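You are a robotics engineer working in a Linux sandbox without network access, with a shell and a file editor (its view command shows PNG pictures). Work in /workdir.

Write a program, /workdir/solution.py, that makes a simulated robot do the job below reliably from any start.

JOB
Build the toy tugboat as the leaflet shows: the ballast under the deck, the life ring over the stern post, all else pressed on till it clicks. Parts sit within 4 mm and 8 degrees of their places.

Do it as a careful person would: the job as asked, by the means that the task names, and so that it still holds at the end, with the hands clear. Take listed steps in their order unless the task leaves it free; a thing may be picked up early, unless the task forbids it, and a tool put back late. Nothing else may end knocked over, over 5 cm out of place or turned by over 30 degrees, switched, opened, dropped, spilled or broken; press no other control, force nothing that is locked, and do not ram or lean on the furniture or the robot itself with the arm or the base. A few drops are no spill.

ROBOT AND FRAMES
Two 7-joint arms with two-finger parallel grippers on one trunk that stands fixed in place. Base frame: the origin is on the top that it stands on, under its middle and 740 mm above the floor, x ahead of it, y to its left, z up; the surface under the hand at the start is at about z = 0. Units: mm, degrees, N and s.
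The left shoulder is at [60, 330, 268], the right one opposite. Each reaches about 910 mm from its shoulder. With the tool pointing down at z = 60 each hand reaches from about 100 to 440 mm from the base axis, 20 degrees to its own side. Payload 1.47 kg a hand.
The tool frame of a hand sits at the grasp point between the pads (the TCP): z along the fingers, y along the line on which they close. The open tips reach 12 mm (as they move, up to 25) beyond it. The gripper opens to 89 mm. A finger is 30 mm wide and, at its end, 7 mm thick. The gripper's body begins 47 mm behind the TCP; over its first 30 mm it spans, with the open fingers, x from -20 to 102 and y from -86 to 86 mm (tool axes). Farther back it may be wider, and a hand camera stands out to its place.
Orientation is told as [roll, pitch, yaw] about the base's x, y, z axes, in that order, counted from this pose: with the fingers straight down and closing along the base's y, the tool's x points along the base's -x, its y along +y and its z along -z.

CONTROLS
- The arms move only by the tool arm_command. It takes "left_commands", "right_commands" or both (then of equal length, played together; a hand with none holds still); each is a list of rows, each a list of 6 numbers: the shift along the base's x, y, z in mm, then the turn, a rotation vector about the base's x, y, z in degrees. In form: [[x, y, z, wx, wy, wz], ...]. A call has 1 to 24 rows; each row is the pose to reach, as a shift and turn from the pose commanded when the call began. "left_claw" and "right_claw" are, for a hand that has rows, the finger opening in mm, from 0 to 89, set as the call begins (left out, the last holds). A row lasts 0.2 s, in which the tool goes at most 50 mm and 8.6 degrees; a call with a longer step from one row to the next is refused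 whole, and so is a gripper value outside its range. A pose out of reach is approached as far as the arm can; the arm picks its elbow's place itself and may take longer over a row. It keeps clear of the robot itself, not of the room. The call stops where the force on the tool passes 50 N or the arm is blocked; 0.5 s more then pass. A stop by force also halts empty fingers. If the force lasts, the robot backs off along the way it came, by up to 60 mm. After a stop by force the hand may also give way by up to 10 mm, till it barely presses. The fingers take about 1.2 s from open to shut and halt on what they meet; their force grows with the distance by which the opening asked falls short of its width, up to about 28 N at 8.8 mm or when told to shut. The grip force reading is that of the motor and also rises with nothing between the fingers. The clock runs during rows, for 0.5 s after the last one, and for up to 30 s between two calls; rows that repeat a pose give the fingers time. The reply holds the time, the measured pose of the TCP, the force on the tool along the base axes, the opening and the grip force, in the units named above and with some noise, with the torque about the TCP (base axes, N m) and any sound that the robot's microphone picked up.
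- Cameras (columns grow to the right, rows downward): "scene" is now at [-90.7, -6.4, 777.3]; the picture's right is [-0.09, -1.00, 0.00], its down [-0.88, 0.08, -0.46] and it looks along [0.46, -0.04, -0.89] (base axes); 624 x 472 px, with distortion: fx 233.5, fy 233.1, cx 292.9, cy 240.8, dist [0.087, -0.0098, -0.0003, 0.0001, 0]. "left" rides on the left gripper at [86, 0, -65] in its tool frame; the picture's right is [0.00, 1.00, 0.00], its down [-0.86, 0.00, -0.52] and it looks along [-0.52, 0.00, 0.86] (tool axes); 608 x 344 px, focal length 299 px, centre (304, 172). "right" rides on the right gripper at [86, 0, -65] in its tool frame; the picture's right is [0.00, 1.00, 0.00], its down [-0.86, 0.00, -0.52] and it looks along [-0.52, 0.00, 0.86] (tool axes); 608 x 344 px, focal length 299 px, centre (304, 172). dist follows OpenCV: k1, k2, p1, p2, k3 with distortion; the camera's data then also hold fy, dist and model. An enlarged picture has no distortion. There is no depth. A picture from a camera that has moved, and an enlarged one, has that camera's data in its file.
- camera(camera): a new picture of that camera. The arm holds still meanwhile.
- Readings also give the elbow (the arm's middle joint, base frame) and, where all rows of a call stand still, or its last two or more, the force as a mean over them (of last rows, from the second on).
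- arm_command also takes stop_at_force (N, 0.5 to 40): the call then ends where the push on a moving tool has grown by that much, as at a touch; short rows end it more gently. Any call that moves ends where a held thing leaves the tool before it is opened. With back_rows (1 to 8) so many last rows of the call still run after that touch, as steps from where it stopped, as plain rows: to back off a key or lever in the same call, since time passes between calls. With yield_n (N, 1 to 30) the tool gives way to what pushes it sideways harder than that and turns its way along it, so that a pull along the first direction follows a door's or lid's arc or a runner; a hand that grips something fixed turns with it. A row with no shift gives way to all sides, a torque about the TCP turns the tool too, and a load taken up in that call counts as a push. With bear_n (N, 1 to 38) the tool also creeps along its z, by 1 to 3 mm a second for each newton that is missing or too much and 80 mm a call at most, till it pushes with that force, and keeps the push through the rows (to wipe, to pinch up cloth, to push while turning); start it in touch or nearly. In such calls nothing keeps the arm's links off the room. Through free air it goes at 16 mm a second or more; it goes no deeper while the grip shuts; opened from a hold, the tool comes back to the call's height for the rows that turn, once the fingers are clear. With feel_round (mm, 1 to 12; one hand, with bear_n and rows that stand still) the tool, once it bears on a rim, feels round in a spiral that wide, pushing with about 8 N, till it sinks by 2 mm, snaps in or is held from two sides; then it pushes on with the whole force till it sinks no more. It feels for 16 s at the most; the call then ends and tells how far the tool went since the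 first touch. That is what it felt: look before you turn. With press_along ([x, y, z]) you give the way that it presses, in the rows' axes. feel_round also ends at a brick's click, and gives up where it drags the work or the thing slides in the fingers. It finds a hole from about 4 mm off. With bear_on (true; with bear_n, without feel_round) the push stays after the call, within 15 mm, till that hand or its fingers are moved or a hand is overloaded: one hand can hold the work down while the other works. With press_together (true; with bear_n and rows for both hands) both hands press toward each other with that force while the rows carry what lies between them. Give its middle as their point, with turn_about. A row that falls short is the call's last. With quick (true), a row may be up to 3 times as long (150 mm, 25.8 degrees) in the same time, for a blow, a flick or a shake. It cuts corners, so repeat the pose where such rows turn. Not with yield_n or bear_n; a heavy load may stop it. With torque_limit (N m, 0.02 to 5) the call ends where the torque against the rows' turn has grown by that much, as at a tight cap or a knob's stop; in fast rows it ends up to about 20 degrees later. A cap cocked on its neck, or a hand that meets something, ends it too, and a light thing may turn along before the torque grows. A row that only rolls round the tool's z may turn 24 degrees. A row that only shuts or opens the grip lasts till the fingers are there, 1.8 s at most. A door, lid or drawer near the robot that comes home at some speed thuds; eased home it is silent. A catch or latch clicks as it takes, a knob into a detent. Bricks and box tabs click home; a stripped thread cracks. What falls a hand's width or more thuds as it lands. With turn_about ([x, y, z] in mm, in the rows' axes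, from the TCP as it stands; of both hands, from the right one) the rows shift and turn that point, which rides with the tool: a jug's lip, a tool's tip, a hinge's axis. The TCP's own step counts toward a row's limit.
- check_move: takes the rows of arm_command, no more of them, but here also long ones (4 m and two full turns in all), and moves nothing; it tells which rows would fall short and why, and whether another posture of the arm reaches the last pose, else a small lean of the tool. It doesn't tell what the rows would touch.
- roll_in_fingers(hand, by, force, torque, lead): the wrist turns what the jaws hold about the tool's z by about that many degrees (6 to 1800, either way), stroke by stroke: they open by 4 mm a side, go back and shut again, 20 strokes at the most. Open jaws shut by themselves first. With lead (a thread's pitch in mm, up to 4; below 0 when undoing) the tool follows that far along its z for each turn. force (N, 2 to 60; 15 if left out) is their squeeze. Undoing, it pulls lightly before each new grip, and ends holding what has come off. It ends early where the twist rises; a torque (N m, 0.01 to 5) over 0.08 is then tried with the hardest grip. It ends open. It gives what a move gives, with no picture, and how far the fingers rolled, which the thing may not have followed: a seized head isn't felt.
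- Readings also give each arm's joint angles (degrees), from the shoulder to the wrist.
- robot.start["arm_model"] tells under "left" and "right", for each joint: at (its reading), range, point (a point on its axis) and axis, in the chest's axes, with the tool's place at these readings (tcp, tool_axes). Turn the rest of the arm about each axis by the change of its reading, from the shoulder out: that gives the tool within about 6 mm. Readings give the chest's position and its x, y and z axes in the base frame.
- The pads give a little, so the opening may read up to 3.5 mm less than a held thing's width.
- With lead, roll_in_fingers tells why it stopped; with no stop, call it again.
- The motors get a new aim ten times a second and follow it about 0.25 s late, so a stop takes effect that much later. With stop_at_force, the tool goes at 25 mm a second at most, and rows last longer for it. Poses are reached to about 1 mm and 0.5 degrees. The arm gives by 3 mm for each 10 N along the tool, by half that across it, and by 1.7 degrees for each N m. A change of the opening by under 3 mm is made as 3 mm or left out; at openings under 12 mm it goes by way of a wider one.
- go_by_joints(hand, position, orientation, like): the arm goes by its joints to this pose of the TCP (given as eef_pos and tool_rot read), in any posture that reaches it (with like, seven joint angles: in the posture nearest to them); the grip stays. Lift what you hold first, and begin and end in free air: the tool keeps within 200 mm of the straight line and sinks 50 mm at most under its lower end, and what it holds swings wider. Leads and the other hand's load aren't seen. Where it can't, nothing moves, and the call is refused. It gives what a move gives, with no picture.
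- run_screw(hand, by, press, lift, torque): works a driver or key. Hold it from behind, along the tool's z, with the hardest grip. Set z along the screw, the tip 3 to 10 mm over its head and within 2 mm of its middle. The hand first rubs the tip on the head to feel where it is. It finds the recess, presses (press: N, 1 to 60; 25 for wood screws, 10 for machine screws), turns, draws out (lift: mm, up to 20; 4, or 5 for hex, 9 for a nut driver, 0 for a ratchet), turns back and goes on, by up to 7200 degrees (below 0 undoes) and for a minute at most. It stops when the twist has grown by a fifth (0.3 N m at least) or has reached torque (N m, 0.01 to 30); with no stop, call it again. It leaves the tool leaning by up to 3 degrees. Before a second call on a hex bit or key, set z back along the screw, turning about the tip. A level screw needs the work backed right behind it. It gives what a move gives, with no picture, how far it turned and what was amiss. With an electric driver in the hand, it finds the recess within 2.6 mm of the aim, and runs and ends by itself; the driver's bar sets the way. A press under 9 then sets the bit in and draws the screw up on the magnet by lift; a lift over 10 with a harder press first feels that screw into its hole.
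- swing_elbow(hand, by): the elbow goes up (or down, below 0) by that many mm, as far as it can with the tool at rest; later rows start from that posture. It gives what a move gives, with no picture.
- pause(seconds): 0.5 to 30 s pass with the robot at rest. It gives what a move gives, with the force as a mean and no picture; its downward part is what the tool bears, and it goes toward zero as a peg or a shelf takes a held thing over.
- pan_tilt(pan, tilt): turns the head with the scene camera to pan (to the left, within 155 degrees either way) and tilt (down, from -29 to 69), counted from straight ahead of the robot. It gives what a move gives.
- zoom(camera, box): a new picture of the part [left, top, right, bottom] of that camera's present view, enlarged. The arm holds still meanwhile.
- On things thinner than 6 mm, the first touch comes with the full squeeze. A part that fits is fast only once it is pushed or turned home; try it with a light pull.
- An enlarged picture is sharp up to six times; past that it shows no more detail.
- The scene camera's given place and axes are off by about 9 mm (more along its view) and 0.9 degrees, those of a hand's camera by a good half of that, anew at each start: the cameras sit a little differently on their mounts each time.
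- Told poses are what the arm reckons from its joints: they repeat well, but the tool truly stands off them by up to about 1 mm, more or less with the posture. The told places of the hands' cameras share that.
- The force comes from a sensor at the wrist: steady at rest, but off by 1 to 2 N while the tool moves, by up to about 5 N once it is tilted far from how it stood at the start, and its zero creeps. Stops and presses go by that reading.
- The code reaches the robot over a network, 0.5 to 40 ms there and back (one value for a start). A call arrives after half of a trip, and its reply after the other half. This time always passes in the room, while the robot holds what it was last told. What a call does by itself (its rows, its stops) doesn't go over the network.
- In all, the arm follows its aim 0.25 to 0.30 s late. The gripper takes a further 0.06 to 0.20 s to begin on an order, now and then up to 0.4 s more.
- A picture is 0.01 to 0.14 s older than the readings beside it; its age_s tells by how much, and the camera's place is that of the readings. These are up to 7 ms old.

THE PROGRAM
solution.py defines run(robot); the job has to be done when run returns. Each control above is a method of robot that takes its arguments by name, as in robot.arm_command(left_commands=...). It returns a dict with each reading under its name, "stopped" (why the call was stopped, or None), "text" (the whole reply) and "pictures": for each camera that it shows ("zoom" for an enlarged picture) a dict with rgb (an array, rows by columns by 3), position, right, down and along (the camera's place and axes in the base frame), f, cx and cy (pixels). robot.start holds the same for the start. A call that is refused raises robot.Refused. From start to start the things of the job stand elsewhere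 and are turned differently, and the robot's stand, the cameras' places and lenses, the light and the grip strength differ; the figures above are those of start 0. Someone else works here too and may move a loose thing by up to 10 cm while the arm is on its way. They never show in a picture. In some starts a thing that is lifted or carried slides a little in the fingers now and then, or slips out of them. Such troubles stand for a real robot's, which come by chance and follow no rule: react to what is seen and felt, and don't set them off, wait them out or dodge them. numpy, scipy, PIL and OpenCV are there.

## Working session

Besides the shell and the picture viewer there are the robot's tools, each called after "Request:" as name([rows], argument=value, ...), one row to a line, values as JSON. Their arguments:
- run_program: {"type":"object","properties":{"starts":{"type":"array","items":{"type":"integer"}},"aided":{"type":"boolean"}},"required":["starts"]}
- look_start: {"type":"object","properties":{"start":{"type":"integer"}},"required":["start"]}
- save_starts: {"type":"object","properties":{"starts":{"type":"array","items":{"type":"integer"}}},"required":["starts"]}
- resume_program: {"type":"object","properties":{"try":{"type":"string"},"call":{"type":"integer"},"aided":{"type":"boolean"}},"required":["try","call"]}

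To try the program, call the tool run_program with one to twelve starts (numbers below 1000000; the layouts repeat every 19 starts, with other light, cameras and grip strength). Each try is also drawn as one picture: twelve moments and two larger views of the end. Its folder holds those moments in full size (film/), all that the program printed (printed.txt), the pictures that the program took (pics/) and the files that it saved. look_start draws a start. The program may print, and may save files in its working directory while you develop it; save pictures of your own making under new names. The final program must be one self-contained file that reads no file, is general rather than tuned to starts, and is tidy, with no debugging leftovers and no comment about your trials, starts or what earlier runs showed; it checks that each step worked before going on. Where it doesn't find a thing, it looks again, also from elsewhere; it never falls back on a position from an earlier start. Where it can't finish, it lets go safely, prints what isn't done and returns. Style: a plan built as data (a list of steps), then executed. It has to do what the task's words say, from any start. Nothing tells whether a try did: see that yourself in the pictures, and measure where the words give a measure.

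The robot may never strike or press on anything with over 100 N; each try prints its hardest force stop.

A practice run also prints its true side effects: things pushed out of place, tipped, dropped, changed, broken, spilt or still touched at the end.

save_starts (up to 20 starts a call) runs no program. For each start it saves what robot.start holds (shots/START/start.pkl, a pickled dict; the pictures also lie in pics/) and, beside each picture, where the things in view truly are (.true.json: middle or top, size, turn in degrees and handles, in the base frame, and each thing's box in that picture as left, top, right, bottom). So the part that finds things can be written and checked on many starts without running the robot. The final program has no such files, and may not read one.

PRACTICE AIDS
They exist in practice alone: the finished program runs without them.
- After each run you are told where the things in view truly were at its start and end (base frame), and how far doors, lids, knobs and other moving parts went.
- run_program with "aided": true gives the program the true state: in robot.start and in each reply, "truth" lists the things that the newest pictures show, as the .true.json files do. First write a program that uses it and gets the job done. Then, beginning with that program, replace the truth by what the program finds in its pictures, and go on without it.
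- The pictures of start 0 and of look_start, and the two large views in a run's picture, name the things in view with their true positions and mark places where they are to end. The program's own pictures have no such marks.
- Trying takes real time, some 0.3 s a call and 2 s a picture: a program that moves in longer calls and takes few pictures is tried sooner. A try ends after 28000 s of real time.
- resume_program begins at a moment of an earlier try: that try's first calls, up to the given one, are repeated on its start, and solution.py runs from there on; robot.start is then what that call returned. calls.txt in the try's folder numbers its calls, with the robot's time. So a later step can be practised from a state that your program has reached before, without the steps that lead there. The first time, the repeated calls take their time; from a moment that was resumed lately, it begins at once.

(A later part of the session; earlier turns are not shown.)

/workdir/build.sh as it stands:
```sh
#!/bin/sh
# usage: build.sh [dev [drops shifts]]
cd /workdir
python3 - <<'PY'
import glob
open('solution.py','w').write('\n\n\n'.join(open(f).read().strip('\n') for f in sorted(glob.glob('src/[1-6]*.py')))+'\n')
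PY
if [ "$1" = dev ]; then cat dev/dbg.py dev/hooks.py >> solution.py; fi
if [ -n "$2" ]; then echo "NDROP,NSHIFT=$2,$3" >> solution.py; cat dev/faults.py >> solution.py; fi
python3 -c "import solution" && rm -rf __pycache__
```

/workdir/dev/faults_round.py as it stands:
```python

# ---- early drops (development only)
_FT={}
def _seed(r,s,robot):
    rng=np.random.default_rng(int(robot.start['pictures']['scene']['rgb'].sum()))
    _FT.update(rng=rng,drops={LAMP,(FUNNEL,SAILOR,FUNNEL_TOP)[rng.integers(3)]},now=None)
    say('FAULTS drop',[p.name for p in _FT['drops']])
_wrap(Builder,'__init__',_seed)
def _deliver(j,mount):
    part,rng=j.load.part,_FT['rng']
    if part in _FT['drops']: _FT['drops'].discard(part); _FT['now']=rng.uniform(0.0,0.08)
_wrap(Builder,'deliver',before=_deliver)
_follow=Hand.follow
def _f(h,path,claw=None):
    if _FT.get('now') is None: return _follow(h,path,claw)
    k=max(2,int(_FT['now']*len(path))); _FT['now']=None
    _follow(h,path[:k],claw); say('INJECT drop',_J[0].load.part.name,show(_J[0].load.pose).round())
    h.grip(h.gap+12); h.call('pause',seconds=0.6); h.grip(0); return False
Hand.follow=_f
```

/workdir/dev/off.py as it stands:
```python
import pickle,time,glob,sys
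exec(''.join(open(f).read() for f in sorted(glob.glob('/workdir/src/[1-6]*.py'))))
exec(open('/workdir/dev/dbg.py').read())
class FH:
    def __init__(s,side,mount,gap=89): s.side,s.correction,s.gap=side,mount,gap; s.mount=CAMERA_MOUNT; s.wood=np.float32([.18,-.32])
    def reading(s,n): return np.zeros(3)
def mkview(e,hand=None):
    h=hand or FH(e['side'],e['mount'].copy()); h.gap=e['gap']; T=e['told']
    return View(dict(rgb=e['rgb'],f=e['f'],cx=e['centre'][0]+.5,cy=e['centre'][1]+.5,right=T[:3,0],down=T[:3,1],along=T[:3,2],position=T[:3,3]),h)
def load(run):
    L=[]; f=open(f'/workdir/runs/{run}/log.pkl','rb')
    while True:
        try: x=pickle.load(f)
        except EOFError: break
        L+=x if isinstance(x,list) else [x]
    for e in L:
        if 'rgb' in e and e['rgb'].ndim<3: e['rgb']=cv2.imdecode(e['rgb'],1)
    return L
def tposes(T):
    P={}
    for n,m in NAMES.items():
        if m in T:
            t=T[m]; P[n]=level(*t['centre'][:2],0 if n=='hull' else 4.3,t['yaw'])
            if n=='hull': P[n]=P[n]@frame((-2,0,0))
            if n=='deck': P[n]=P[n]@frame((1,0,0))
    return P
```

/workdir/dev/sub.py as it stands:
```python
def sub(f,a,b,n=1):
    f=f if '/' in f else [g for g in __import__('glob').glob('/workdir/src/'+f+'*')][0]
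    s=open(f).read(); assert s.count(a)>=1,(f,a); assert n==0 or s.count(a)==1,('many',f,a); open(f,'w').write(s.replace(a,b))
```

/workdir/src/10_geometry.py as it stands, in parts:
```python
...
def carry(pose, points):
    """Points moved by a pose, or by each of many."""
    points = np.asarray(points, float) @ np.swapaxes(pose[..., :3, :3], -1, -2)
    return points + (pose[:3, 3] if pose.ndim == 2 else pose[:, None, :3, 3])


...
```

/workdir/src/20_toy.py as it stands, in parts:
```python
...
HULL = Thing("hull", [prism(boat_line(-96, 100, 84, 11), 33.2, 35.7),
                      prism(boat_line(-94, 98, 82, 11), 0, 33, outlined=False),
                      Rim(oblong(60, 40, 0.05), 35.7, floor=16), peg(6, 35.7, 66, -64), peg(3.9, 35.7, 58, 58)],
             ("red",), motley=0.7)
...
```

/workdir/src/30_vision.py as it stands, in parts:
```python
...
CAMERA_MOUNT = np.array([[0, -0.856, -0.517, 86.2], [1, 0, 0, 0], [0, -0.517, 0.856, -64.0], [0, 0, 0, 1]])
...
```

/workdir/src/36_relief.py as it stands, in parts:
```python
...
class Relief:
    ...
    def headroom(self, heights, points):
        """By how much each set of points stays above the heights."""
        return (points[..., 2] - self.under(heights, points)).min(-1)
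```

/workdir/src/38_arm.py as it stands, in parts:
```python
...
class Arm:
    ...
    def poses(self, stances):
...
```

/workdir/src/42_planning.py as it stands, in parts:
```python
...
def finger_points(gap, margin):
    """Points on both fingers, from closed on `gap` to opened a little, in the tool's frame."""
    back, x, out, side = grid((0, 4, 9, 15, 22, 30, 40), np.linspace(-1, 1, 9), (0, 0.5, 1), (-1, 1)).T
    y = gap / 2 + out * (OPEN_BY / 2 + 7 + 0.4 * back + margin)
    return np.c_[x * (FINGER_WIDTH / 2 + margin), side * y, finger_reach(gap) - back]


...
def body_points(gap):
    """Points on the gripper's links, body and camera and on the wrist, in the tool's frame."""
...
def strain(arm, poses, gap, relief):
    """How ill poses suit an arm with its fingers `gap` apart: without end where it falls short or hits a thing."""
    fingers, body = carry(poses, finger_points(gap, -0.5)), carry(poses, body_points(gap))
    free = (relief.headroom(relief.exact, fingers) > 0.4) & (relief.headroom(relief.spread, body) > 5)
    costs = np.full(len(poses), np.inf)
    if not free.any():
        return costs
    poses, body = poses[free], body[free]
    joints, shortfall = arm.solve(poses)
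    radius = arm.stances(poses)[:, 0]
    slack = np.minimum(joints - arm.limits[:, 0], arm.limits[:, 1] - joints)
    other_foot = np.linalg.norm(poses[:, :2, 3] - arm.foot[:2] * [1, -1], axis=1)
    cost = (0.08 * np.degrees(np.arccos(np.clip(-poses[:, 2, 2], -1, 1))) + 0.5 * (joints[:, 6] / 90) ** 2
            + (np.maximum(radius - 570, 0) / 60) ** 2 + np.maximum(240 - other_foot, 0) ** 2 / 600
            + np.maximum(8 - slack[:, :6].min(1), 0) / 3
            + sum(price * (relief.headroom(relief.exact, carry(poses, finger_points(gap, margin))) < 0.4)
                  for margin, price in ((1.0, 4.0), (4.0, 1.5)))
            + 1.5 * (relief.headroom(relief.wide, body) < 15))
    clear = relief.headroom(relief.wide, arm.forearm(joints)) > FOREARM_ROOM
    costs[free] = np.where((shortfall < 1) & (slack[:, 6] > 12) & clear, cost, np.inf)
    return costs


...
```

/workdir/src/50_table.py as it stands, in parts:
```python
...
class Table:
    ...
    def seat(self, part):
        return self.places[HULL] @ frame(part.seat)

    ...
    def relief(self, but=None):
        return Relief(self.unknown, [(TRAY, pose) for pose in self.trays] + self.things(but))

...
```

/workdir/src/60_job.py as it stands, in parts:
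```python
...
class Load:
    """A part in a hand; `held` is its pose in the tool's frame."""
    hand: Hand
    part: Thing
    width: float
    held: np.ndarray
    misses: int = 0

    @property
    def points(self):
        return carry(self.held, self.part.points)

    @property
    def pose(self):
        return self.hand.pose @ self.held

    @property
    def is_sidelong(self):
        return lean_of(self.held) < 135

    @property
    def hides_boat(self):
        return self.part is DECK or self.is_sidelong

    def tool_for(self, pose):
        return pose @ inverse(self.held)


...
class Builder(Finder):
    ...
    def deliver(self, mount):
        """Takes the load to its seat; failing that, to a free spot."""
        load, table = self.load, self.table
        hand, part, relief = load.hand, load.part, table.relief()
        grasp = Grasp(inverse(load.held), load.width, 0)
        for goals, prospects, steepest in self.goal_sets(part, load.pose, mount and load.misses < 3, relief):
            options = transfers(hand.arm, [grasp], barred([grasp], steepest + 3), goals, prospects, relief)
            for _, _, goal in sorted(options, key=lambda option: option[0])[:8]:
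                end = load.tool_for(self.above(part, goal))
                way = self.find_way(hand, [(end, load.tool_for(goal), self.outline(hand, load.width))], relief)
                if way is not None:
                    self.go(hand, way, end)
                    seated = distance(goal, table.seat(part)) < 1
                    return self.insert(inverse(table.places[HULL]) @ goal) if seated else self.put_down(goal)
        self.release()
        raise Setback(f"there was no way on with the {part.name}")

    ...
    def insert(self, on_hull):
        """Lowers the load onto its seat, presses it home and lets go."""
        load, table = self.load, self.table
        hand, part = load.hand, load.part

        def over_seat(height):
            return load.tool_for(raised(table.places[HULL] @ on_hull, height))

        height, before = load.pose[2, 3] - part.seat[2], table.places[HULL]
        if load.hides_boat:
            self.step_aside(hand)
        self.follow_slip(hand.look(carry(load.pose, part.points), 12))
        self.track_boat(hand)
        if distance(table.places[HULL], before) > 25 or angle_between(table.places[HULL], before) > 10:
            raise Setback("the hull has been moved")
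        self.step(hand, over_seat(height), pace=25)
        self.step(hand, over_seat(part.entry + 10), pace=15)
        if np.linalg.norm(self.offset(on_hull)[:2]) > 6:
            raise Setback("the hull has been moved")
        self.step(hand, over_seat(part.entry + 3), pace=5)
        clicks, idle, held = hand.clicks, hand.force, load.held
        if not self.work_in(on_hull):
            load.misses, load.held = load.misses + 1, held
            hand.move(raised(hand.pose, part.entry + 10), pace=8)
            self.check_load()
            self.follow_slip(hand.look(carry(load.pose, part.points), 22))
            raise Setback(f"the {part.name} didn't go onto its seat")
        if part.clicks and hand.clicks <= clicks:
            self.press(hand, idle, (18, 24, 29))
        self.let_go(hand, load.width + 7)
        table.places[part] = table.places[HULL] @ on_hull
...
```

View /tmp/m.png

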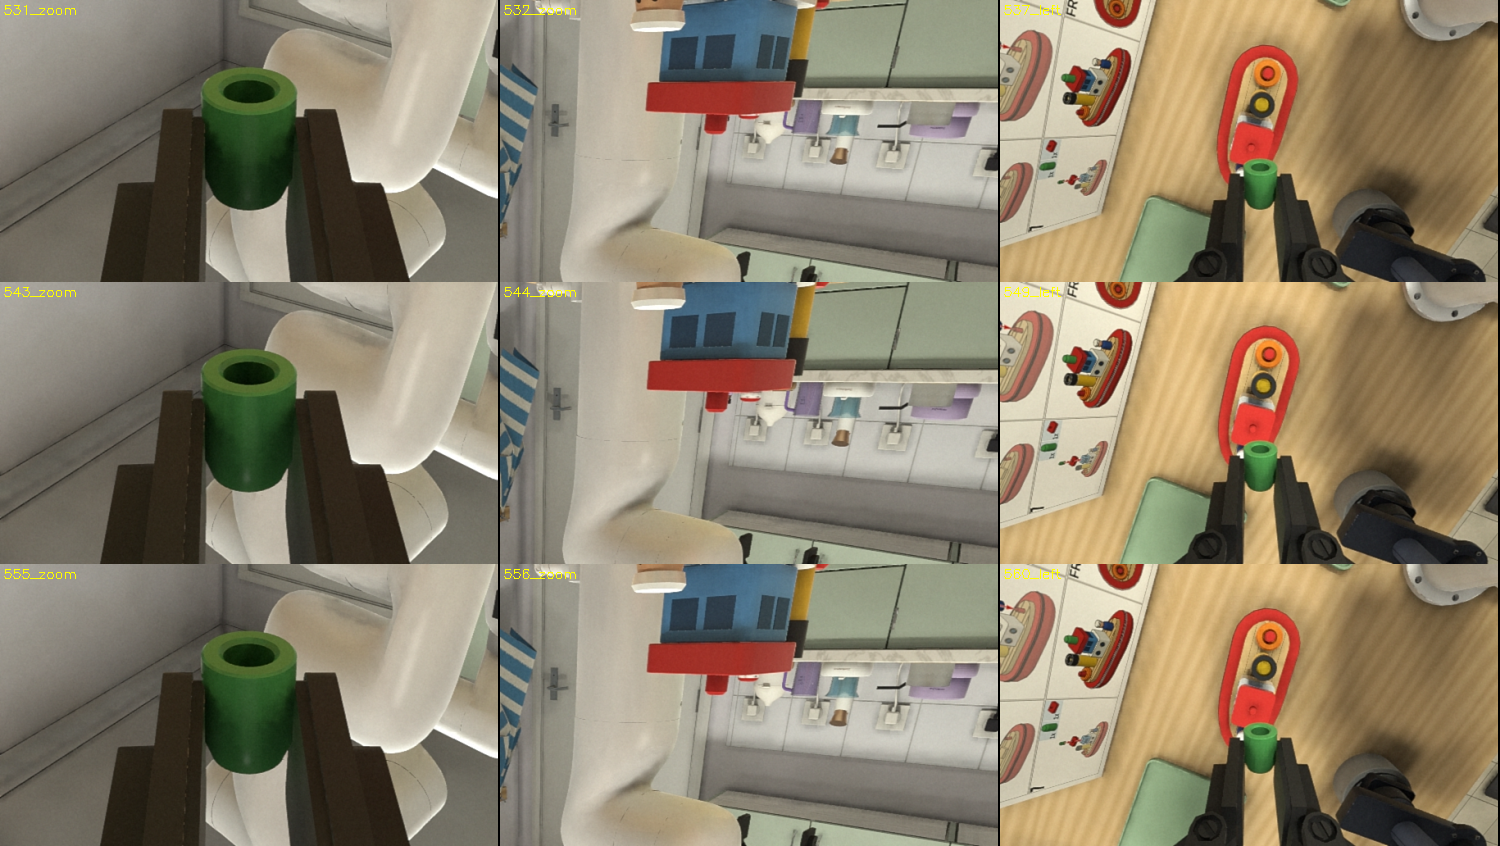

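```bash
cd /workdir; cp -r src old/src_v12; python3 - <<'E'
exec(open('dev/sub.py').read())
sub('42','''    """How ill poses suit an arm with its fingers `gap` apart: without end where it falls short or hits a thing."""
    fingers, body = carry(poses, finger_points(gap, -0.5)), carry(poses, body_points(gap))
    free = (relief.headroom(relief.exact, fingers) > 0.4) & (relief.headroom(relief.spread, body) > 5)
''','''    """How ill poses suit an arm with its fingers `gap` apart. It is without end where the arm falls short
    or hits a thing, and where the camera doesn't look down at the table."""
    fingers, body = carry(poses, finger_points(gap, -0.5)), carry(poses, body_points(gap))
    free = ((relief.headroom(relief.exact, fingers) > 0.4) & (relief.headroom(relief.spread, body) > 5)
            & (poses[:, 2, :3] @ CAMERA_MOUNT[:3, 2] < -0.2))
''')
sub('60','''    misses: int = 0
''','''    tries: int = 0    # how often it has been taken to its seat
''')
sub('60','mount and load.misses < 3','mount and load.tries < 3')
sub('60','''        height, before = load.pose[2, 3] - part.seat[2], table.places[HULL]
''','''        load.tries += 1
        height, before = load.pose[2, 3] - part.seat[2], table.places[HULL]
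''')
sub('60','load.misses, load.held = load.misses + 1, held','load.held = held')
E
grep -n "misses" src/* dev/*.py; grep -n "CAMERA_MOUNT =" -A3 src/*; cat dev/s5.py | head -60
```

```text
src/40_hand.py:85:        """Rows count from the pose last commanded, which the tool misses a little, anew each time."""
src/30_vision.py:5:CAMERA_MOUNT = np.array([[0, -0.856, -0.517, 86.2], [1, 0, 0, 0], [0, -0.517, 0.856, -64.0], [0, 0, 0, 1]])
src/30_vision.py-6-FINGER_WIDTH = 30.0
src/30_vision.py-7-FIXED = 1e-4    # the spread of a measure that a fit may not change
src/30_vision.py-8-
# offline: how many stagings does a dropped part need
exec(open('/workdir/dev/off.py').read())
class MH:
    def __init__(s,start,side): s.side=side; s.arm=Arm(start,side); s.gap=89; s.pose=s.arm.poses(np.array([380,0,300,0,0,0.]))
    def can(s,p): return True
def job(run):
    L=load(f'012_start{run}'); T=L[-1]['truth']; P={THING[n]:p for n,p in tposes(T).items()}
    b=Builder.__new__(Builder); b.hands=[MH(L[-1]['start'],s) for s in('left','right')]; b.table=Table(); b.load=None; b.hints={}; b.tried={p:[] for p in PARTS}
    b.table.unknown=carve([Sight(mkview(e)) for e in L[:-1]]); b.table.trays=[level(*T[k]['centre'][:2],0,T[k]['yaw']) for k in T if 'tray' in k]
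    b.make_way=lambda h:None
    return b,P
def steps(b,part,faced=False):
    out=''; t=b.table
    for turn in range(6):
        ready=not(part is SAILOR and lean_of(t.places[part])>1)
        if part is SAILOR and ready: t.faced.add(part)
        try: hand,grasp,way=b.choose_grasp(part,ready)
        except Setback: return out+' NONE'
        res={}
        b.go=lambda *a,**k:None; b.insert=lambda on:res.update(seat=1); b.put_down=lambda g:res.update(goal=g); b.release=lambda:None
        take=t.places.pop(part)@grasp.tool; old=hand.pose; hand.pose=raised(take,60); b.load=Load(hand,part,grasp.width,inverse(grasp.tool))
        try: b.deliver(ready)
        except Setback: return out+' NOWAY'
        finally: b.load=None; hand.pose=old
        out+=f' {hand.side[0]}{hand.arm.stances(take)[4]:.0f}/{grasp.lean:.0f}'
        if 'seat' in res: return out+' ok'
        t.places[part]=res['goal']; out+=f'>{lean_of(res["goal"]):.0f}'
    return out+' LOOP'
if __name__=='__main__':
  mode=sys.argv[1]
  for run in sys.argv[2:]:
    b,P=job(run); rng=np.random.default_rng(int(run)); t=b.table
    if mode=='plain':
        t.places=dict(P); o=''; t0=time.time()
        for part in PARTS:
            o+=' | '+part.name[:4]+steps(b,part).replace(' ok',''); t.add_to_boat(part)
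        print(run,o,round(time.time()-t0),flush=True); continue
    for k,part in enumerate(PARTS):
        ly=[p for p in part.lyings if lean_of(p)>1]
        if not ly: continue
        ONLY=__import__("os").environ.get("ONLY")
        t.places={th:p for th,p in P.items() if th not in PARTS[:k+1]}; t.mounted=list(PARTS[:k]); t.faced=set(); R=t.relief()
        for _ in range(200):
            a=rng.uniform(0,1); xy=a*P[part][:2,3]+(1-a)*P[HULL][:2,3]+rng.normal(0,50,2)
            pose=shifted(level(0,0,0,rng.uniform(0,360))@ly[rng.integers(len(ly))],(*xy,0)); pose=raised(pose,t.floors(part)(pose[:3,3]))
            if pose[2,3]<45 and R.headroom(R.exact,carry(pose,part.points))>-0.3 and min(np.hypot(*(xy-h.arm.foot[:2])) for h in b.hands)>120: break
        if ONLY and part.name not in ONLY.split(","): continue
        t.places[part]=pose; t0=time.time()
        print(run,part.name,xy.round(),round(lean_of(pose)),'r',[round(np.hypot(*(xy-h.arm.foot[:2]))) for h in b.hands],steps(b,part),round(time.time()-t0),flush=True)
```

```bash
cd /workdir; ./build.sh; python3 dev/lint.py; ls runs | grep ^012; nproc; (timeout 550 python3 dev/s5.py plain 19 35 &  ONLY=lamp,funnel,sailor,"funnel top" timeout 550 python3 dev/s5.py drop 19 & ONLY=lamp,funnel,sailor,"funnel top" timeout 550 python3 dev/s5.py drop 35; wait)
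```

```text
unused def run
undefined set()
012_start19
012_start20
012_start21
012_start23
012_start24
012_start29
012_start32
012_start33
012_start34
012_start35
012_start36
012_start37
2
35 funnel [284. -33.] 90 r [426, 372]  l30/60>0 r-0/0 ok 13
19  | ball l14/14 | deck r-0/0 | funn r21/21 | cabi r-0/0 | sail r-0/0 | life r-0/0 | funn r21/21 | whee r-0/0 | roof r-0/0 | lamp r14/14 19
19 funnel [ 186. -175.] 90 r [520, 200]  l-0/90>90 r8/82>0 r-0/0 ok 29
19 sailor [150. -33.] 90 r [375, 310]  NONE 6
35 sailor [239. 181.] 90 r [233, 541]  r15/90>90 r15/75>0 r-0/0 ok 24
35  | ball l7/7 | deck l-0/0 | funn r-0/0 | cabi r-0/0 | sail l15/15 | life l21/21 | funn l-0/0 | whee l-0/0 | roof l-0/0 | lamp r14/14 18
19 funnel top [ 90. -72.] 90 r [404, 259]  l-0/90>90 r22/68>0 r-0/0 ok 16
35 funnel top [154. -82.] 90 r [422, 265]  r0/90>90 l15/75>0 r-0/0 ok 16
19 lamp [ 236. -301.] 90 r [656, 179]  l8/82 ok 5
35 lamp [ 193. -176.] 90 r [524, 203]  r15/90>90 r8/82 ok 13
```

```bash
cd /workdir; ./build.sh dev && cat dev/faults_round.py >> solution.py; python3 -c "import solution"; rm -rf __pycache__
```

```text
(no output)
```

Request:
run_program(starts=[1922,1927,1919,1920,1921,1910], aided=true)

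```text
start 1922: the program ran to its end; ended at 757 s after 576 calls; force stops 0; side effects: none; picture: runs/040_start1922/film.png
truly, at the start (base frame, mm): tugboat hull middle [229.0, -81.0, 33.0], turned 96.0 degrees; ballast block middle [211.0, 270.0, 13.0], turned -91.0 degrees; life ring middle [209.0, 193.0, 9.0], turned -91.0 degrees; tugboat deck middle [289.0, 204.0, 15.0], turned -91.0 degrees; tugboat cabin middle [294.0, -306.0, 20.0], turned -93.0 degrees; wheelhouse middle [289.0, -380.0, 19.0], turned -93.0 degrees; wheelhouse roof middle [285.0, -452.0, 13.0], turned -93.0 degrees; roof lamp middle [203.0, -445.0, 15.0], turned -93.0 degrees; tugboat funnel middle [212.0, -301.0, 29.0], turned -93.0 degrees; funnel top middle [207.0, -373.0, 11.0], turned -93.0 degrees; toy sailor middle [208.0, 133.0, 22.0], turned -91.0 degrees; tugboat leaflet middle [494.0, -56.0, 133.0], turned -90.0 degrees
truly, at the end (base frame, mm): tugboat hull middle [226.0, -83.0, 33.0], turned 97.0 degrees; life ring middle [235.0, -148.0, 50.0], turned -84.0 degrees; tugboat deck middle [227.0, -86.0, 47.0], turned 97.0 degrees; tugboat cabin middle [225.0, -73.0, 61.0], turned -83.0 degrees; wheelhouse middle [225.0, -73.0, 86.0], turned 97.0 degrees; wheelhouse roof middle [225.0, -73.0, 104.0], turned 97.0 degrees; roof lamp middle [226.0, -73.0, 118.0], turned 143.0 degrees; tugboat funnel middle [231.0, -117.0, 70.0], turned -56.0 degrees; funnel top middle [231.0, -117.0, 94.0], turned -38.0 degrees; toy sailor middle [220.0, -27.0, 63.0], turned 96.0 degrees; yellow t-shirt middle [309.0, 449.0, 42.0], its own corners (two of the hem, then the upper outer ends) [[309.0, 523.0, 5.0], [323.0, 450.0, 5.0], [216.0, 396.0, 5.0], [394.0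, 499.0, 5.0]], the middle of its top edge [300.0, 370.0, 11.0], 19% lying open; small washing basket middle [310.0, 450.0, 43.0], turned 180.0 degrees
[757 #576] Gave up at the step 'mount'. Not on the boat: lamp.

start 1927: the program ran to its end; ended at 819 s after 544 calls; force stops 0; side effects: none; picture: runs/040_start1927/film.png
truly, at the start (base frame, mm): tugboat hull middle [258.0, -112.0, 33.0], turned 1.0 degrees; ballast block middle [258.0, 285.0, 13.0], turned -87.0 degrees; life ring middle [262.0, 208.0, 9.0], turned -87.0 degrees; tugboat deck middle [341.0, 225.0, 15.0], turned -87.0 degrees; tugboat cabin middle [339.0, -269.0, 20.0], turned -89.0 degrees; wheelhouse middle [341.0, -343.0, 19.0], turned -89.0 degrees; wheelhouse roof middle [342.0, -415.0, 13.0], turned -89.0 degrees; tugboat funnel middle [257.0, -271.0, 29.0], turned -89.0 degrees; funnel top middle [259.0, -343.0, 11.0], turned -89.0 degrees; toy sailor middle [266.0, 148.0, 22.0], turned -87.0 degrees; tugboat leaflet middle [509.0, -152.0, 133.0], turned -91.0 degrees; cabin tray middle [301.0, -342.0, 6.0], turned -89.0 degrees; deck tray middle [304.0, 222.0, 6.0], turned -87.0 degrees
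truly, at the end (base frame, mm): tugboat hull middle [257.0, -112.0, 33.0], turned 1.0 degrees; life ring middle [190.0, -112.0, 50.0], turned -146.0 degrees; tugboat deck middle [254.0, -112.0, 47.0], turned 1.0 degrees; tugboat cabin middle [267.0, -112.0, 61.0], turned -179.0 degrees; wheelhouse middle [267.0, -112.0, 86.0], turned 0.0 degrees; wheelhouse roof middle [267.0, -112.0, 104.0], turned 0.0 degrees; roof lamp middle [358.0, -30.0, 8.0], turned 160.0 degrees; tugboat funnel middle [223.0, -113.0, 70.0], turned -86.0 degrees; funnel top middle [223.0, -113.0, 94.0], turned -34.0 degrees; toy sailor middle [313.0, -112.0, 63.0], turned 1.0 degrees
[819 #544] Gave up at the step 'mount'. Not on the boat: lamp.

start 1919: the program ran to its end; ended at 864 s after 628 calls; force stops 0; side effects: none; picture: runs/040_start1919/film.png
truly, at the start (base frame, mm): tugboat hull middle [209.0, -58.0, 33.0], turned -85.0 degrees; ballast block middle [194.0, 264.0, 13.0], turned -83.0 degrees; life ring middle [203.0, 188.0, 9.0], turned -83.0 degrees; tugboat deck middle [281.0, 210.0, 15.0], turned -83.0 degrees; tugboat cabin middle [281.0, -298.0, 20.0], turned -92.0 degrees; wheelhouse middle [278.0, -372.0, 19.0], turned -92.0 degrees; wheelhouse roof middle [275.0, -444.0, 13.0], turned -92.0 degrees; roof lamp middle [194.0, -439.0, 15.0], turned -92.0 degrees; tugboat funnel middle [199.0, -295.0, 29.0], turned -92.0 degrees; funnel top middle [196.0, -367.0, 11.0], turned -92.0 degrees; toy sailor middle [211.0, 128.0, 22.0], turned -83.0 degrees; tugboat leaflet middle [482.0, -40.0, 133.0], turned -98.0 degrees; deck tray middle [244.0, 205.0, 6.0], turned -83.0 degrees
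truly, at the end (base frame, mm): tugboat hull middle [199.0, -64.0, 33.0], turned -87.0 degrees; life ring middle [196.0, 2.0, 50.0], turned -95.0 degrees; tugboat deck middle [199.0, -61.0, 47.0], turned -87.0 degrees; tugboat cabin middle [200.0, -74.0, 61.0], turned -87.0 degrees; wheelhouse middle [200.0, -74.0, 86.0], turned 93.0 degrees; wheelhouse roof middle [200.0, -74.0, 104.0], turned 93.0 degrees; roof lamp middle [200.0, -74.0, 117.0], turned 152.0 degrees; tugboat funnel middle [197.0, -30.0, 70.0], turned -39.0 degrees; funnel top middle [197.0, -30.0, 94.0], turned 97.0 degrees; toy sailor middle [202.0, -120.0, 63.0], turned -87.0 degrees
[864 #628] Maybe not done: the funnel top made no click.

start 1920: the program ran to its end; ended at 1100 s after 788 calls; force stops 0; side effects: none; picture: runs/040_start1920/film.png
truly, at the start (base frame, mm): tugboat hull middle [384.0, 196.0, 33.0], turned -94.0 degrees; ballast block middle [626.0, 474.0, 13.0], turned -135.0 degrees; life ring middle [571.0, 420.0, 9.0], turned -135.0 degrees; tugboat deck middle [637.0, 372.0, 15.0], turned -135.0 degrees; tugboat cabin middle [283.0, 4.0, 20.0], turned -137.0 degrees; wheelhouse middle [229.0, -46.0, 19.0], turned -137.0 degrees; wheelhouse roof middle [176.0, -95.0, 13.0], turned -137.0 degrees; roof lamp middle [122.0, -34.0, 15.0], turned -137.0 degrees; tugboat funnel middle [227.0, 64.0, 29.0], turned -137.0 degrees; funnel top middle [174.0, 15.0, 11.0], turned -137.0 degrees; toy sailor middle [529.0, 377.0, 22.0], turned -135.0 degrees; tugboat leaflet middle [593.0, 62.0, 133.0], turned -134.0 degrees; cabin tray middle [203.0, -16.0, 6.0], turned -137.0 degrees
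truly, at the end (base frame, mm): tugboat hull middle [378.0, 204.0, 33.0], turned -98.0 degrees; life ring middle [387.0, 270.0, 50.0], turned 143.0 degrees; tugboat deck middle [378.0, 207.0, 47.0], turned -98.0 degrees; tugboat cabin middle [376.0, 195.0, 61.0], turned -98.0 degrees; wheelhouse middle [376.0, 195.0, 86.0], turned -98.0 degrees; wheelhouse roof middle [376.0, 195.0, 104.0], turned -98.0 degrees; roof lamp middle [376.0, 195.0, 117.0], turned -29.0 degrees; tugboat funnel middle [382.0, 238.0, 70.0], turned -42.0 degrees; funnel top middle [382.0, 238.0, 94.0], turned 6.0 degrees; toy sailor middle [370.0, 149.0, 63.0], turned -98.0 degrees
[1100 #788] The tugboat is built.

start 1921: the program ran to its end; ended at 817 s after 578 calls; force stops 0; side effects: none; picture: runs/040_start1921/film.png
truly, at the start (base frame, mm): tugboat hull middle [194.0, -60.0, 33.0], turned 8.0 degrees; ballast block middle [205.0, 312.0, 13.0], turned -92.0 degrees; life ring middle [203.0, 235.0, 9.0], turned -92.0 degrees; tugboat deck middle [283.0, 245.0, 15.0], turned -92.0 degrees; tugboat cabin middle [283.0, -198.0, 20.0], turned -97.0 degrees; wheelhouse middle [274.0, -271.0, 19.0], turned -97.0 degrees; wheelhouse roof middle [266.0, -343.0, 13.0], turned -97.0 degrees; roof lamp middle [185.0, -331.0, 15.0], turned -97.0 degrees; tugboat funnel middle [201.0, -188.0, 29.0], turned -97.0 degrees; funnel top middle [193.0, -259.0, 11.0], turned -97.0 degrees; toy sailor middle [201.0, 175.0, 22.0], turned -92.0 degrees; tugboat leaflet middle [496.0, 70.0, 133.0], turned -92.0 degrees; cabin tray middle [235.0, -264.0, 6.0], turned -97.0 degrees; deck tray middle [245.0, 246.0, 6.0], turned -92.0 degrees
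truly, at the end (base frame, mm): tugboat hull middle [194.0, -60.0, 33.0], turned 9.0 degrees; life ring middle [129.0, -71.0, 50.0], turned -68.0 degrees; tugboat deck middle [191.0, -60.0, 47.0], turned 9.0 degrees; tugboat cabin middle [204.0, -58.0, 61.0], turned -170.0 degrees; wheelhouse middle [204.0, -58.0, 86.0], turned -169.0 degrees; wheelhouse roof middle [204.0, -58.0, 104.0], turned 11.0 degrees; roof lamp middle [204.0, -58.0, 117.0], turned -64.0 degrees; tugboat funnel middle [161.0, -66.0, 70.0], turned -93.0 degrees; funnel top middle [161.0, -66.0, 94.0], turned 37.0 degrees; toy sailor middle [250.0, -51.0, 63.0], turned 8.0 degrees; yellow t-shirt middle [309.0, 550.0, 42.0], its own corners (two of the hem, then the upper outer ends) [[309.0, 623.0, 5.0], [323.0, 550.0, 5.0], [215.0, 496.0, 5.0], [394.0, 599.0, 5.0]], the middle of its top edge [300.0, 470.0, 11.0], 19% lying open; small washing basket middle [310.0, 550.0, 43.0], turned -180.0 degrees
[817 #578] The tugboat is built.

start 1910: the program ran to its end; ended at 1081 s after 673 calls; force stops 0; side effects: none; picture: runs/040_start1910/film.png
truly, at the start (base frame, mm): tugboat hull middle [203.0, -94.0, 33.0], turned -118.0 degrees; tugboat deck middle [287.0, 168.0, 15.0], turned -91.0 degrees; tugboat cabin middle [255.0, -275.0, 20.0], turned -80.0 degrees; wheelhouse middle [268.0, -348.0, 19.0], turned -80.0 degrees; wheelhouse roof middle [281.0, -419.0, 13.0], turned -80.0 degrees; roof lamp middle [200.0, -431.0, 15.0], turned -80.0 degrees; tugboat funnel middle [175.0, -289.0, 29.0], turned -80.0 degrees; funnel top middle [187.0, -360.0, 11.0], turned -80.0 degrees; toy sailor middle [206.0, 96.0, 22.0], turned -91.0 degrees; tugboat leaflet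 middle [474.0, -239.0, 133.0], turned -89.0 degrees
truly, at the end (base frame, mm): tugboat hull middle [200.0, -98.0, 33.0], turned -119.0 degrees; life ring middle [232.0, -40.0, 50.0], turned -114.0 degrees; tugboat deck middle [201.0, -95.0, 47.0], turned -119.0 degrees; tugboat cabin middle [195.0, -107.0, 61.0], turned -119.0 degrees; wheelhouse middle [195.0, -107.0, 86.0], turned 62.0 degrees; wheelhouse roof middle [195.0, -107.0, 104.0], turned 62.0 degrees; roof lamp middle [82.0, -466.0, 8.0], turned 116.0 degrees; tugboat funnel middle [216.0, -68.0, 70.0], turned -34.0 degrees; funnel top middle [216.0, -68.0, 94.0], turned -31.0 degrees; toy sailor middle [173.0, -147.0, 63.0], turned -119.0 degrees
[1081 #673] Gave up at the step 'mount'. Not on the boat: lamp.
```

```bash
cd /workdir; for s in 1922 1927; do echo "=== $s"; grep -v -E "cannot |elbow |unwound" runs/040_start$s/trace.txt | awk '/INJECT drop lamp/{f=1} f' | cut -c1-190 | head -75; done
```

```text
=== 1922
[ 564.8 #418] INJECT drop lamp [ 203. -419.  131.    7.    0.]
[ 565.9 #419]     right {}  [ 205.9 -421.2  162. ] F [ 1.   0.2 -0.7] gap 28.0 ['heard: thud']
[ 570.7 #422] PRINT Setback: the lamp slipped out of the fingers.
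[ 572.7 #424]       at right [166. -32. 261.  15. -15.   0.] [-22. -88.  -8. 165.  -7.  88.  -7.]
[ 579.0 #429]       at right [175. -24. 139. -59.   0.  -0.] [-37. -68.  15. 177.  15.  72.  47.]
[ 581.9 #433]       at right [176. -23. 141.   0.   0.  -0.] [-24. -66.   2. 177.   2.  70.  -1.]
[ 584.7 #437]       at right [175. -22. 141.  59.  -0.   0.] [-11. -68. -12. 177. -12.  71. -48.]
[ 584.7 #439]   examine lamp lead [ 219. -397.   12.] -> [ 219.  -398.2   12.2] [-74.4  90. ] 0.96 3 ([221.0, -398.0, 12.0], -46.0, 90)
[ 584.7 #441] == lamp right [179. -24.  35. -21.  15.  -0.] w 22.0 top 153.0
[ 600.7 #444]       at right [179. -24.  95. -21.  15.   0.] [-30. -37.   1. 171.   6.  61.  13.]
[ 600.7 #446]   locate lamp [ 235.52 -392.17   12.2   -74.37   90.  ] 0.0 ([264.0, -325.0, 12.0], 146.0, 90)
[ 600.7 #446]   not held lamp [ 230.07 -374.47    0.  ] [0.0, 0.0] gap 30.4
[ 600.7 #446] PRINT Setback: the lamp isn't where it was.
[ 606.0 #449]       at right [380. -80. 350.   0.   0.  -0.] [-53. -21. -22. 116.  -8.  84.   7.]
[ 608.9 #451]       at right [175. -20. 261.   0. -15.   0.] [-25. -85.   3. 165.   4.  85.  -5.]
[ 610.4 #453]   notice lamp[ 267. -316.   12. -120.   90.]
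[ 614.8 #456]       at right [203.  -0. 142. -74.   0.  -0.] [-12. -57.  13. 173.  12.  64.  64.]
[ 618.0 #460]       at right [207.   1. 141.   0.  -0.   0.] [  4. -54.  -3. 173.  -3.  62.   3.]
[ 621.3 #464]       at right [203.   2. 141.  74.  -0.   0.] [ 20. -58. -19. 172. -18.  65. -59.]
[ 621.3 #466]   examine lamp lead [ 262. -326.   12.] -> [ 262.4 -326.2   12.2] [46.4 90. ] 0.95 3 ([264.0, -325.0, 12.0], 146.0, 90)
[ 635.8 #468]       at right [379. -80. 350.   0.   0.   0.] [-37. -24. -34. 116. -13.  85.  13.]
[ 637.4 #471] == lamp right [208.   0.  35. -34.  15.   0.] w 22.0 top 350.0
[ 643.6 #473]       at right [207.   0.  96. -34.  15.  -0.] [-38. -35.  34. 166.  28.  62.   6.]
[ 643.6 #475]   locate lamp [ 268.66 -317.34   12.2    40.69   90.  ] 1.0 ([264.0, -325.0, 12.0], 146.0, 90)
[ 653.3 #481]   held lamp [ 268.67 -318.15   35.21] [1.0, 0.97] gap 22.0
[ 661.7 #484]       at right [415.  54. 162.  21.  15.   0.] [-12.  16.  73. 120. -20.  72.  -4.]
[ 661.7 #484]   put down [289.37   2.85   8.   -15.    90.  ]
[ 661.7 #485]   slip lamp [ 0. -0.  0. -0. -0.  0.] 0.93
[ 667.5 #487]     right {'stop_at_force': 3} stop [301.3   6.5  31.3] F [0.2 0.  0.8] gap 22.0 []
[ 679.2 #491]       at right [380. -80. 349.  -0.   0.  -0.] [-65. -19. -12. 116.  -4.  83.   4.]
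[ 679.2 #497] == lamp left [416. -53.  29.  38.   8.  -0.] w 16 top 350.0
[ 685.6 #499]       at left [416. -53.  88.  38.   8.   0.] [-51. -47.  95. 128.  55.  70.  -3.]
[ 685.6 #501]   locate lamp [290.49   4.92   8.   -13.74  90.  ] 0.99 ([300.0, 1.0, 8.0], -105.0, 90)
[ 695.3 #507]   held lamp [290.63   5.02 -17.22] [1.0, 1.0] gap 16.0
[ 704.3 #510] PRINT Setback: the left hand fell short of its aim.
[ 715.0 #518]     left {} stopped in row 3 (left hand): the arm was blocked; the commanded pose is now the measured one [235.5 -56.9 168.6] F [0.7 0.3 0.2] gap 16.0 ['the left wrist leant on
[ 715.0 #518] PRINT Setback: the left hand fell short of its aim.
[ 718.8 #522]     left {} stopped in row 1 (left hand): the arm was blocked; the commanded pose is now the measured one [236.1 -57.1 166.2] F [0.8 0.7 0.4] gap 16.0 ['the left wrist leant on
[ 718.8 #522] PRINT Setback: the left hand fell short of its aim.
[ 722.4 #526]     left {} stopped in row 1 (left hand): the arm was blocked; the commanded pose is now the measured one [235.9 -57.1 163.4] F [0.7 0.6 0.2] gap 16.0 ['the left wrist leant on
[ 722.4 #526] PRINT Setback: the left hand fell short of its aim.
[ 726.2 #530]     left {} stopped in row 1 (left hand): the arm was blocked; the commanded pose is now the measured one [236.1 -57.3 161.1] F [0.8 0.6 0.4] gap 16.0 ['the left wrist leant on
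[ 726.2 #530] PRINT Setback: the left hand fell short of its aim.
[ 730.0 #534]     left {} stopped in row 1 (left hand): the arm was blocked; the commanded pose is now the measured one [235.8 -57.2 160.6] F [0.9 0.4 0.4] gap 16.0 ['the left wrist leant on
[ 730.0 #534] PRINT Setback: the left hand fell short of its aim.
[ 733.7 #538]     left {} stopped in row 1 (left hand): the arm was blocked; the commanded pose is now the measured one [235.8 -57.3 158.9] F [0.7 0.3 0.2] gap 16.0 ['the left wrist leant on
[ 733.7 #538] PRINT Setback: the left hand fell short of its aim.
[ 737.2 #542]     left {}  [236.7 -56.4 157. ] F [0.8 0.6 0.4] gap 16.0 ['the left wrist leant on something, up to 6 N']
[ 737.2 #542]       at left [425. -65. 157. -64. -82.   2.] [ 156.  -81. -112.  113. -165.  -43.   63.]
[ 737.2 #542]   insert lamp [425. -65. 127. -63. -82.   0.] [ 156.  -81. -112.  113. -165.  -43.   63.]
[ 738.9 #545]   slip lamp [ 0.   -0.   -0.12 -0.   -0.   -0.  ] 1.0
[ 738.9 #546]   hull [227.91 -83.34  97.03] [0.91] ([226.0, -83.0, 33.0], 97.0, 0)
[ 742.3 #548]     left {} stopped in row 1 (left hand): the arm was blocked; the commanded pose is now the measured one [237.9 -55.3 148.3] F [0.7 0.6 0.6] gap 16.0 ['the left forearm leant 
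[ 742.3 #548] PRINT Setback: the left hand fell short of its aim.
[ 746.5 #570]     left {'stop_at_force': 3} stop [238.3 -55.6 132.7] F [0.8 0.5 0.4] gap 16.0 ['the left forearm leant on something, up to 14 N']
[ 757.4 #576] PRINT Gave up at the step 'mount'. Not on the boat: lamp.
[ 757.4 #576] end, real 2924
[ 757.4 #576] peak MB 234
=== 1927
[ 662.3 #455] INJECT drop lamp [ 260. -405.  130.    2.    0.]
[ 663.5 #456]     right {}  [ 262.5 -406.2  159.5] F [ 0.1 -0.1 -0.1] gap 28.0 ['heard: thud']
[ 668.4 #459] PRINT Setback: the lamp slipped out of the fingers.
[ 670.1 #461]       at right [210. -20. 263.   0. -15.  -0.] [-10. -75.  -6. 163.  -8.  77.   9.]
[ 676.0 #465]       at right [230. -20. 141. -74.  -0.  -0.] [-30. -47.  11. 169.   9.  58.  67.]
[ 679.4 #469]       at right [233. -19. 140.  -0.   0.  -0.] [-14. -45.  -6. 168.  -5.  57.   4.]
[ 682.8 #473]       at right [230. -18. 140.  74.  -0.  -0.] [  2. -49. -21. 169. -19.  59. -59.]
[ 682.8 #475]   examine lamp lead [ 276. -404.   12.] -> [ 276.4 -404.4   12.2] [89.5 90. ] 0.98 3 ([276.0, -405.0, 12.0], -91.0, 90)
[ 682.8 #477] == lamp right [239. -18.  33.  18.   8.   0.] w 16 top 152.0
[ 698.6 #480]       at right [238. -18.  93.  18.   8.   0.] [ -8. -28. -10. 166.  -8.  50. -10.]
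[ 698.6 #482]   locate lamp [ 266.18 -404.1    12.2    89.15   90.  ] 0.97 ([276.0, -405.0, 12.0], -91.0, 90)
[ 708.4 #488]   held lamp [ 266.67 -403.8    88.12] [1.0, 1.0] gap 16.0
[ 716.8 #491]       at right [419.  63. 159. -47.   8.   0.] [ 24.  -1.  37. 129.   7.  58.  40.]
[ 716.8 #491]   put down [229.37  37.15   8.   105.    90.  ]
[ 716.8 #492]   slip lamp [ 0.68 -0.37 -0.25 -2.   -3.5   0.07] 1.0
[ 723.6 #494]     right {'stop_at_force': 3} stop [251.7  43.1  28.6] F [-0.2 -0.1  0.2] gap 16.0 []
[ 735.0 #498]       at right [381. -80. 350.  -0.   0.   0.] [-20. -29. -45. 115. -20.  87.  20.]
[ 737.0 #501] == lamp left [344. -57.  29.  72.   8.   0.] w 16 top 349.0
[ 744.2 #504]       at left [344. -56.  88.  72.   8.   0.] [ -1. -13.  55. 150.  26.  44.  48.]
[ 744.2 #506]   locate lamp [229.99  36.68   8.   106.37  90.  ] 0.99 ([239.0, 40.0, 8.0], -74.0, 90)
[ 754.3 #512]   held lamp [229.94  36.92 106.84] [1.0, 1.0] gap 15.7
[ 762.3 #515]     left {} stopped in row 21 (left hand): the arm was blocked (forearm on something outside); the commanded pose is now the measured one [274.1 -84.5 154.7] F [ 1.4 -2.4  0.9]
[ 762.3 #515] PRINT Setback: the left hand fell short of its aim.
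[ 765.1 #517]     left {} stopped in row 2 (left hand): the arm was blocked (forearm on something outside); the commanded pose is now the measured one [274.9 -83.3 156. ] F [ 1.5 -2.1  0.7] 
[ 765.1 #517] PRINT Setback: the left hand fell short of its aim.
[ 769.0 #519]     left {} stopped in row 2 (left hand): the arm was blocked (forearm on something outside); the commanded pose is now the measured one [277.3 -87.4 153.9] F [ 1.4 -2.5  0.7] 
[ 769.0 #519] PRINT Setback: the left hand fell short of its aim.
[ 772.5 #521]     left {} stopped in row 1 (left hand): the arm was blocked (forearm on something outside); the commanded pose is now the measured one [277.2 -86.9 152.3] F [ 1.7 -2.6  0.3] 
[ 772.5 #521] PRINT Setback: the left hand fell short of its aim.
[ 776.1 #523]     left {} stopped in row 1 (left hand): the arm was blocked (forearm on something outside); the commanded pose is now the measured one [277.5 -86.8 151.8] F [ 1.9 -2.8  0.7] 
[ 776.1 #523] PRINT Setback: the left hand fell short of its aim.
[ 779.2 #525]     left {} stopped in row 1 (left hand): the arm was blocked (forearm on something outside); the commanded pose is now the measured one [278.1 -86.7 150.8] F [ 1.7 -2.7  0.6] 
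[ 779.2 #525] PRINT Setback: the left hand fell short of its aim.
[ 783.0 #527]     left {} stopped in row 1 (left hand): the arm was blocked (forearm on something outside); the commanded pose is now the measured one [279.4 -88.2 150.8] F [ 1.8 -2.6  0.7] 
[ 783.0 #527] PRINT Setback: the left hand fell short of its aim.
[ 786.8 #529]     left {} stopped in row 1 (left hand): the arm was blocked (forearm on something outside); the commanded pose is now the measured one [279.7 -89.3 151.8] F [ 2.  -2.7  0.9] 
[ 786.8 #529] PRINT Setback: the left hand fell short of its aim.
[ 790.7 #531]     left {} stopped in row 1 (left hand): the arm was blocked (forearm on something outside); the commanded pose is now the measured one [279.9 -90.  152.4] F [ 1.7 -2.7  0.8] 
[ 790.7 #531] PRINT Setback: the left hand fell short of its aim.
[ 791.9 #533]     left {}  [279.8 -89.4 158.2] F [ 1.5 -3.1  1.1] gap 15.7 ['the left forearm leant on something, up to 24 N']
[ 795.8 #535]       at left [476. -51. 109. -59.  -0.  -0.] [ 160.  -39. -101.  122.  -46.   59.  -26.]
[ 805.4 #537]     left {'stop_at_force': 3} stop [359.8 -39.4  29.7] F [-0.5  1.1  0.6] gap 15.7 []
[ 817.6 #543]       at left [380.  80. 349.   0.   0.   0.] [-48. -21. -26. 116.  -9.  84.   9.]
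[ 819.0 #544] PRINT Gave up at the step 'mount'. Not on the boat: lamp.
[ 819.0 #544] end, real 4757
[ 819.0 #544] peak MB 235
```

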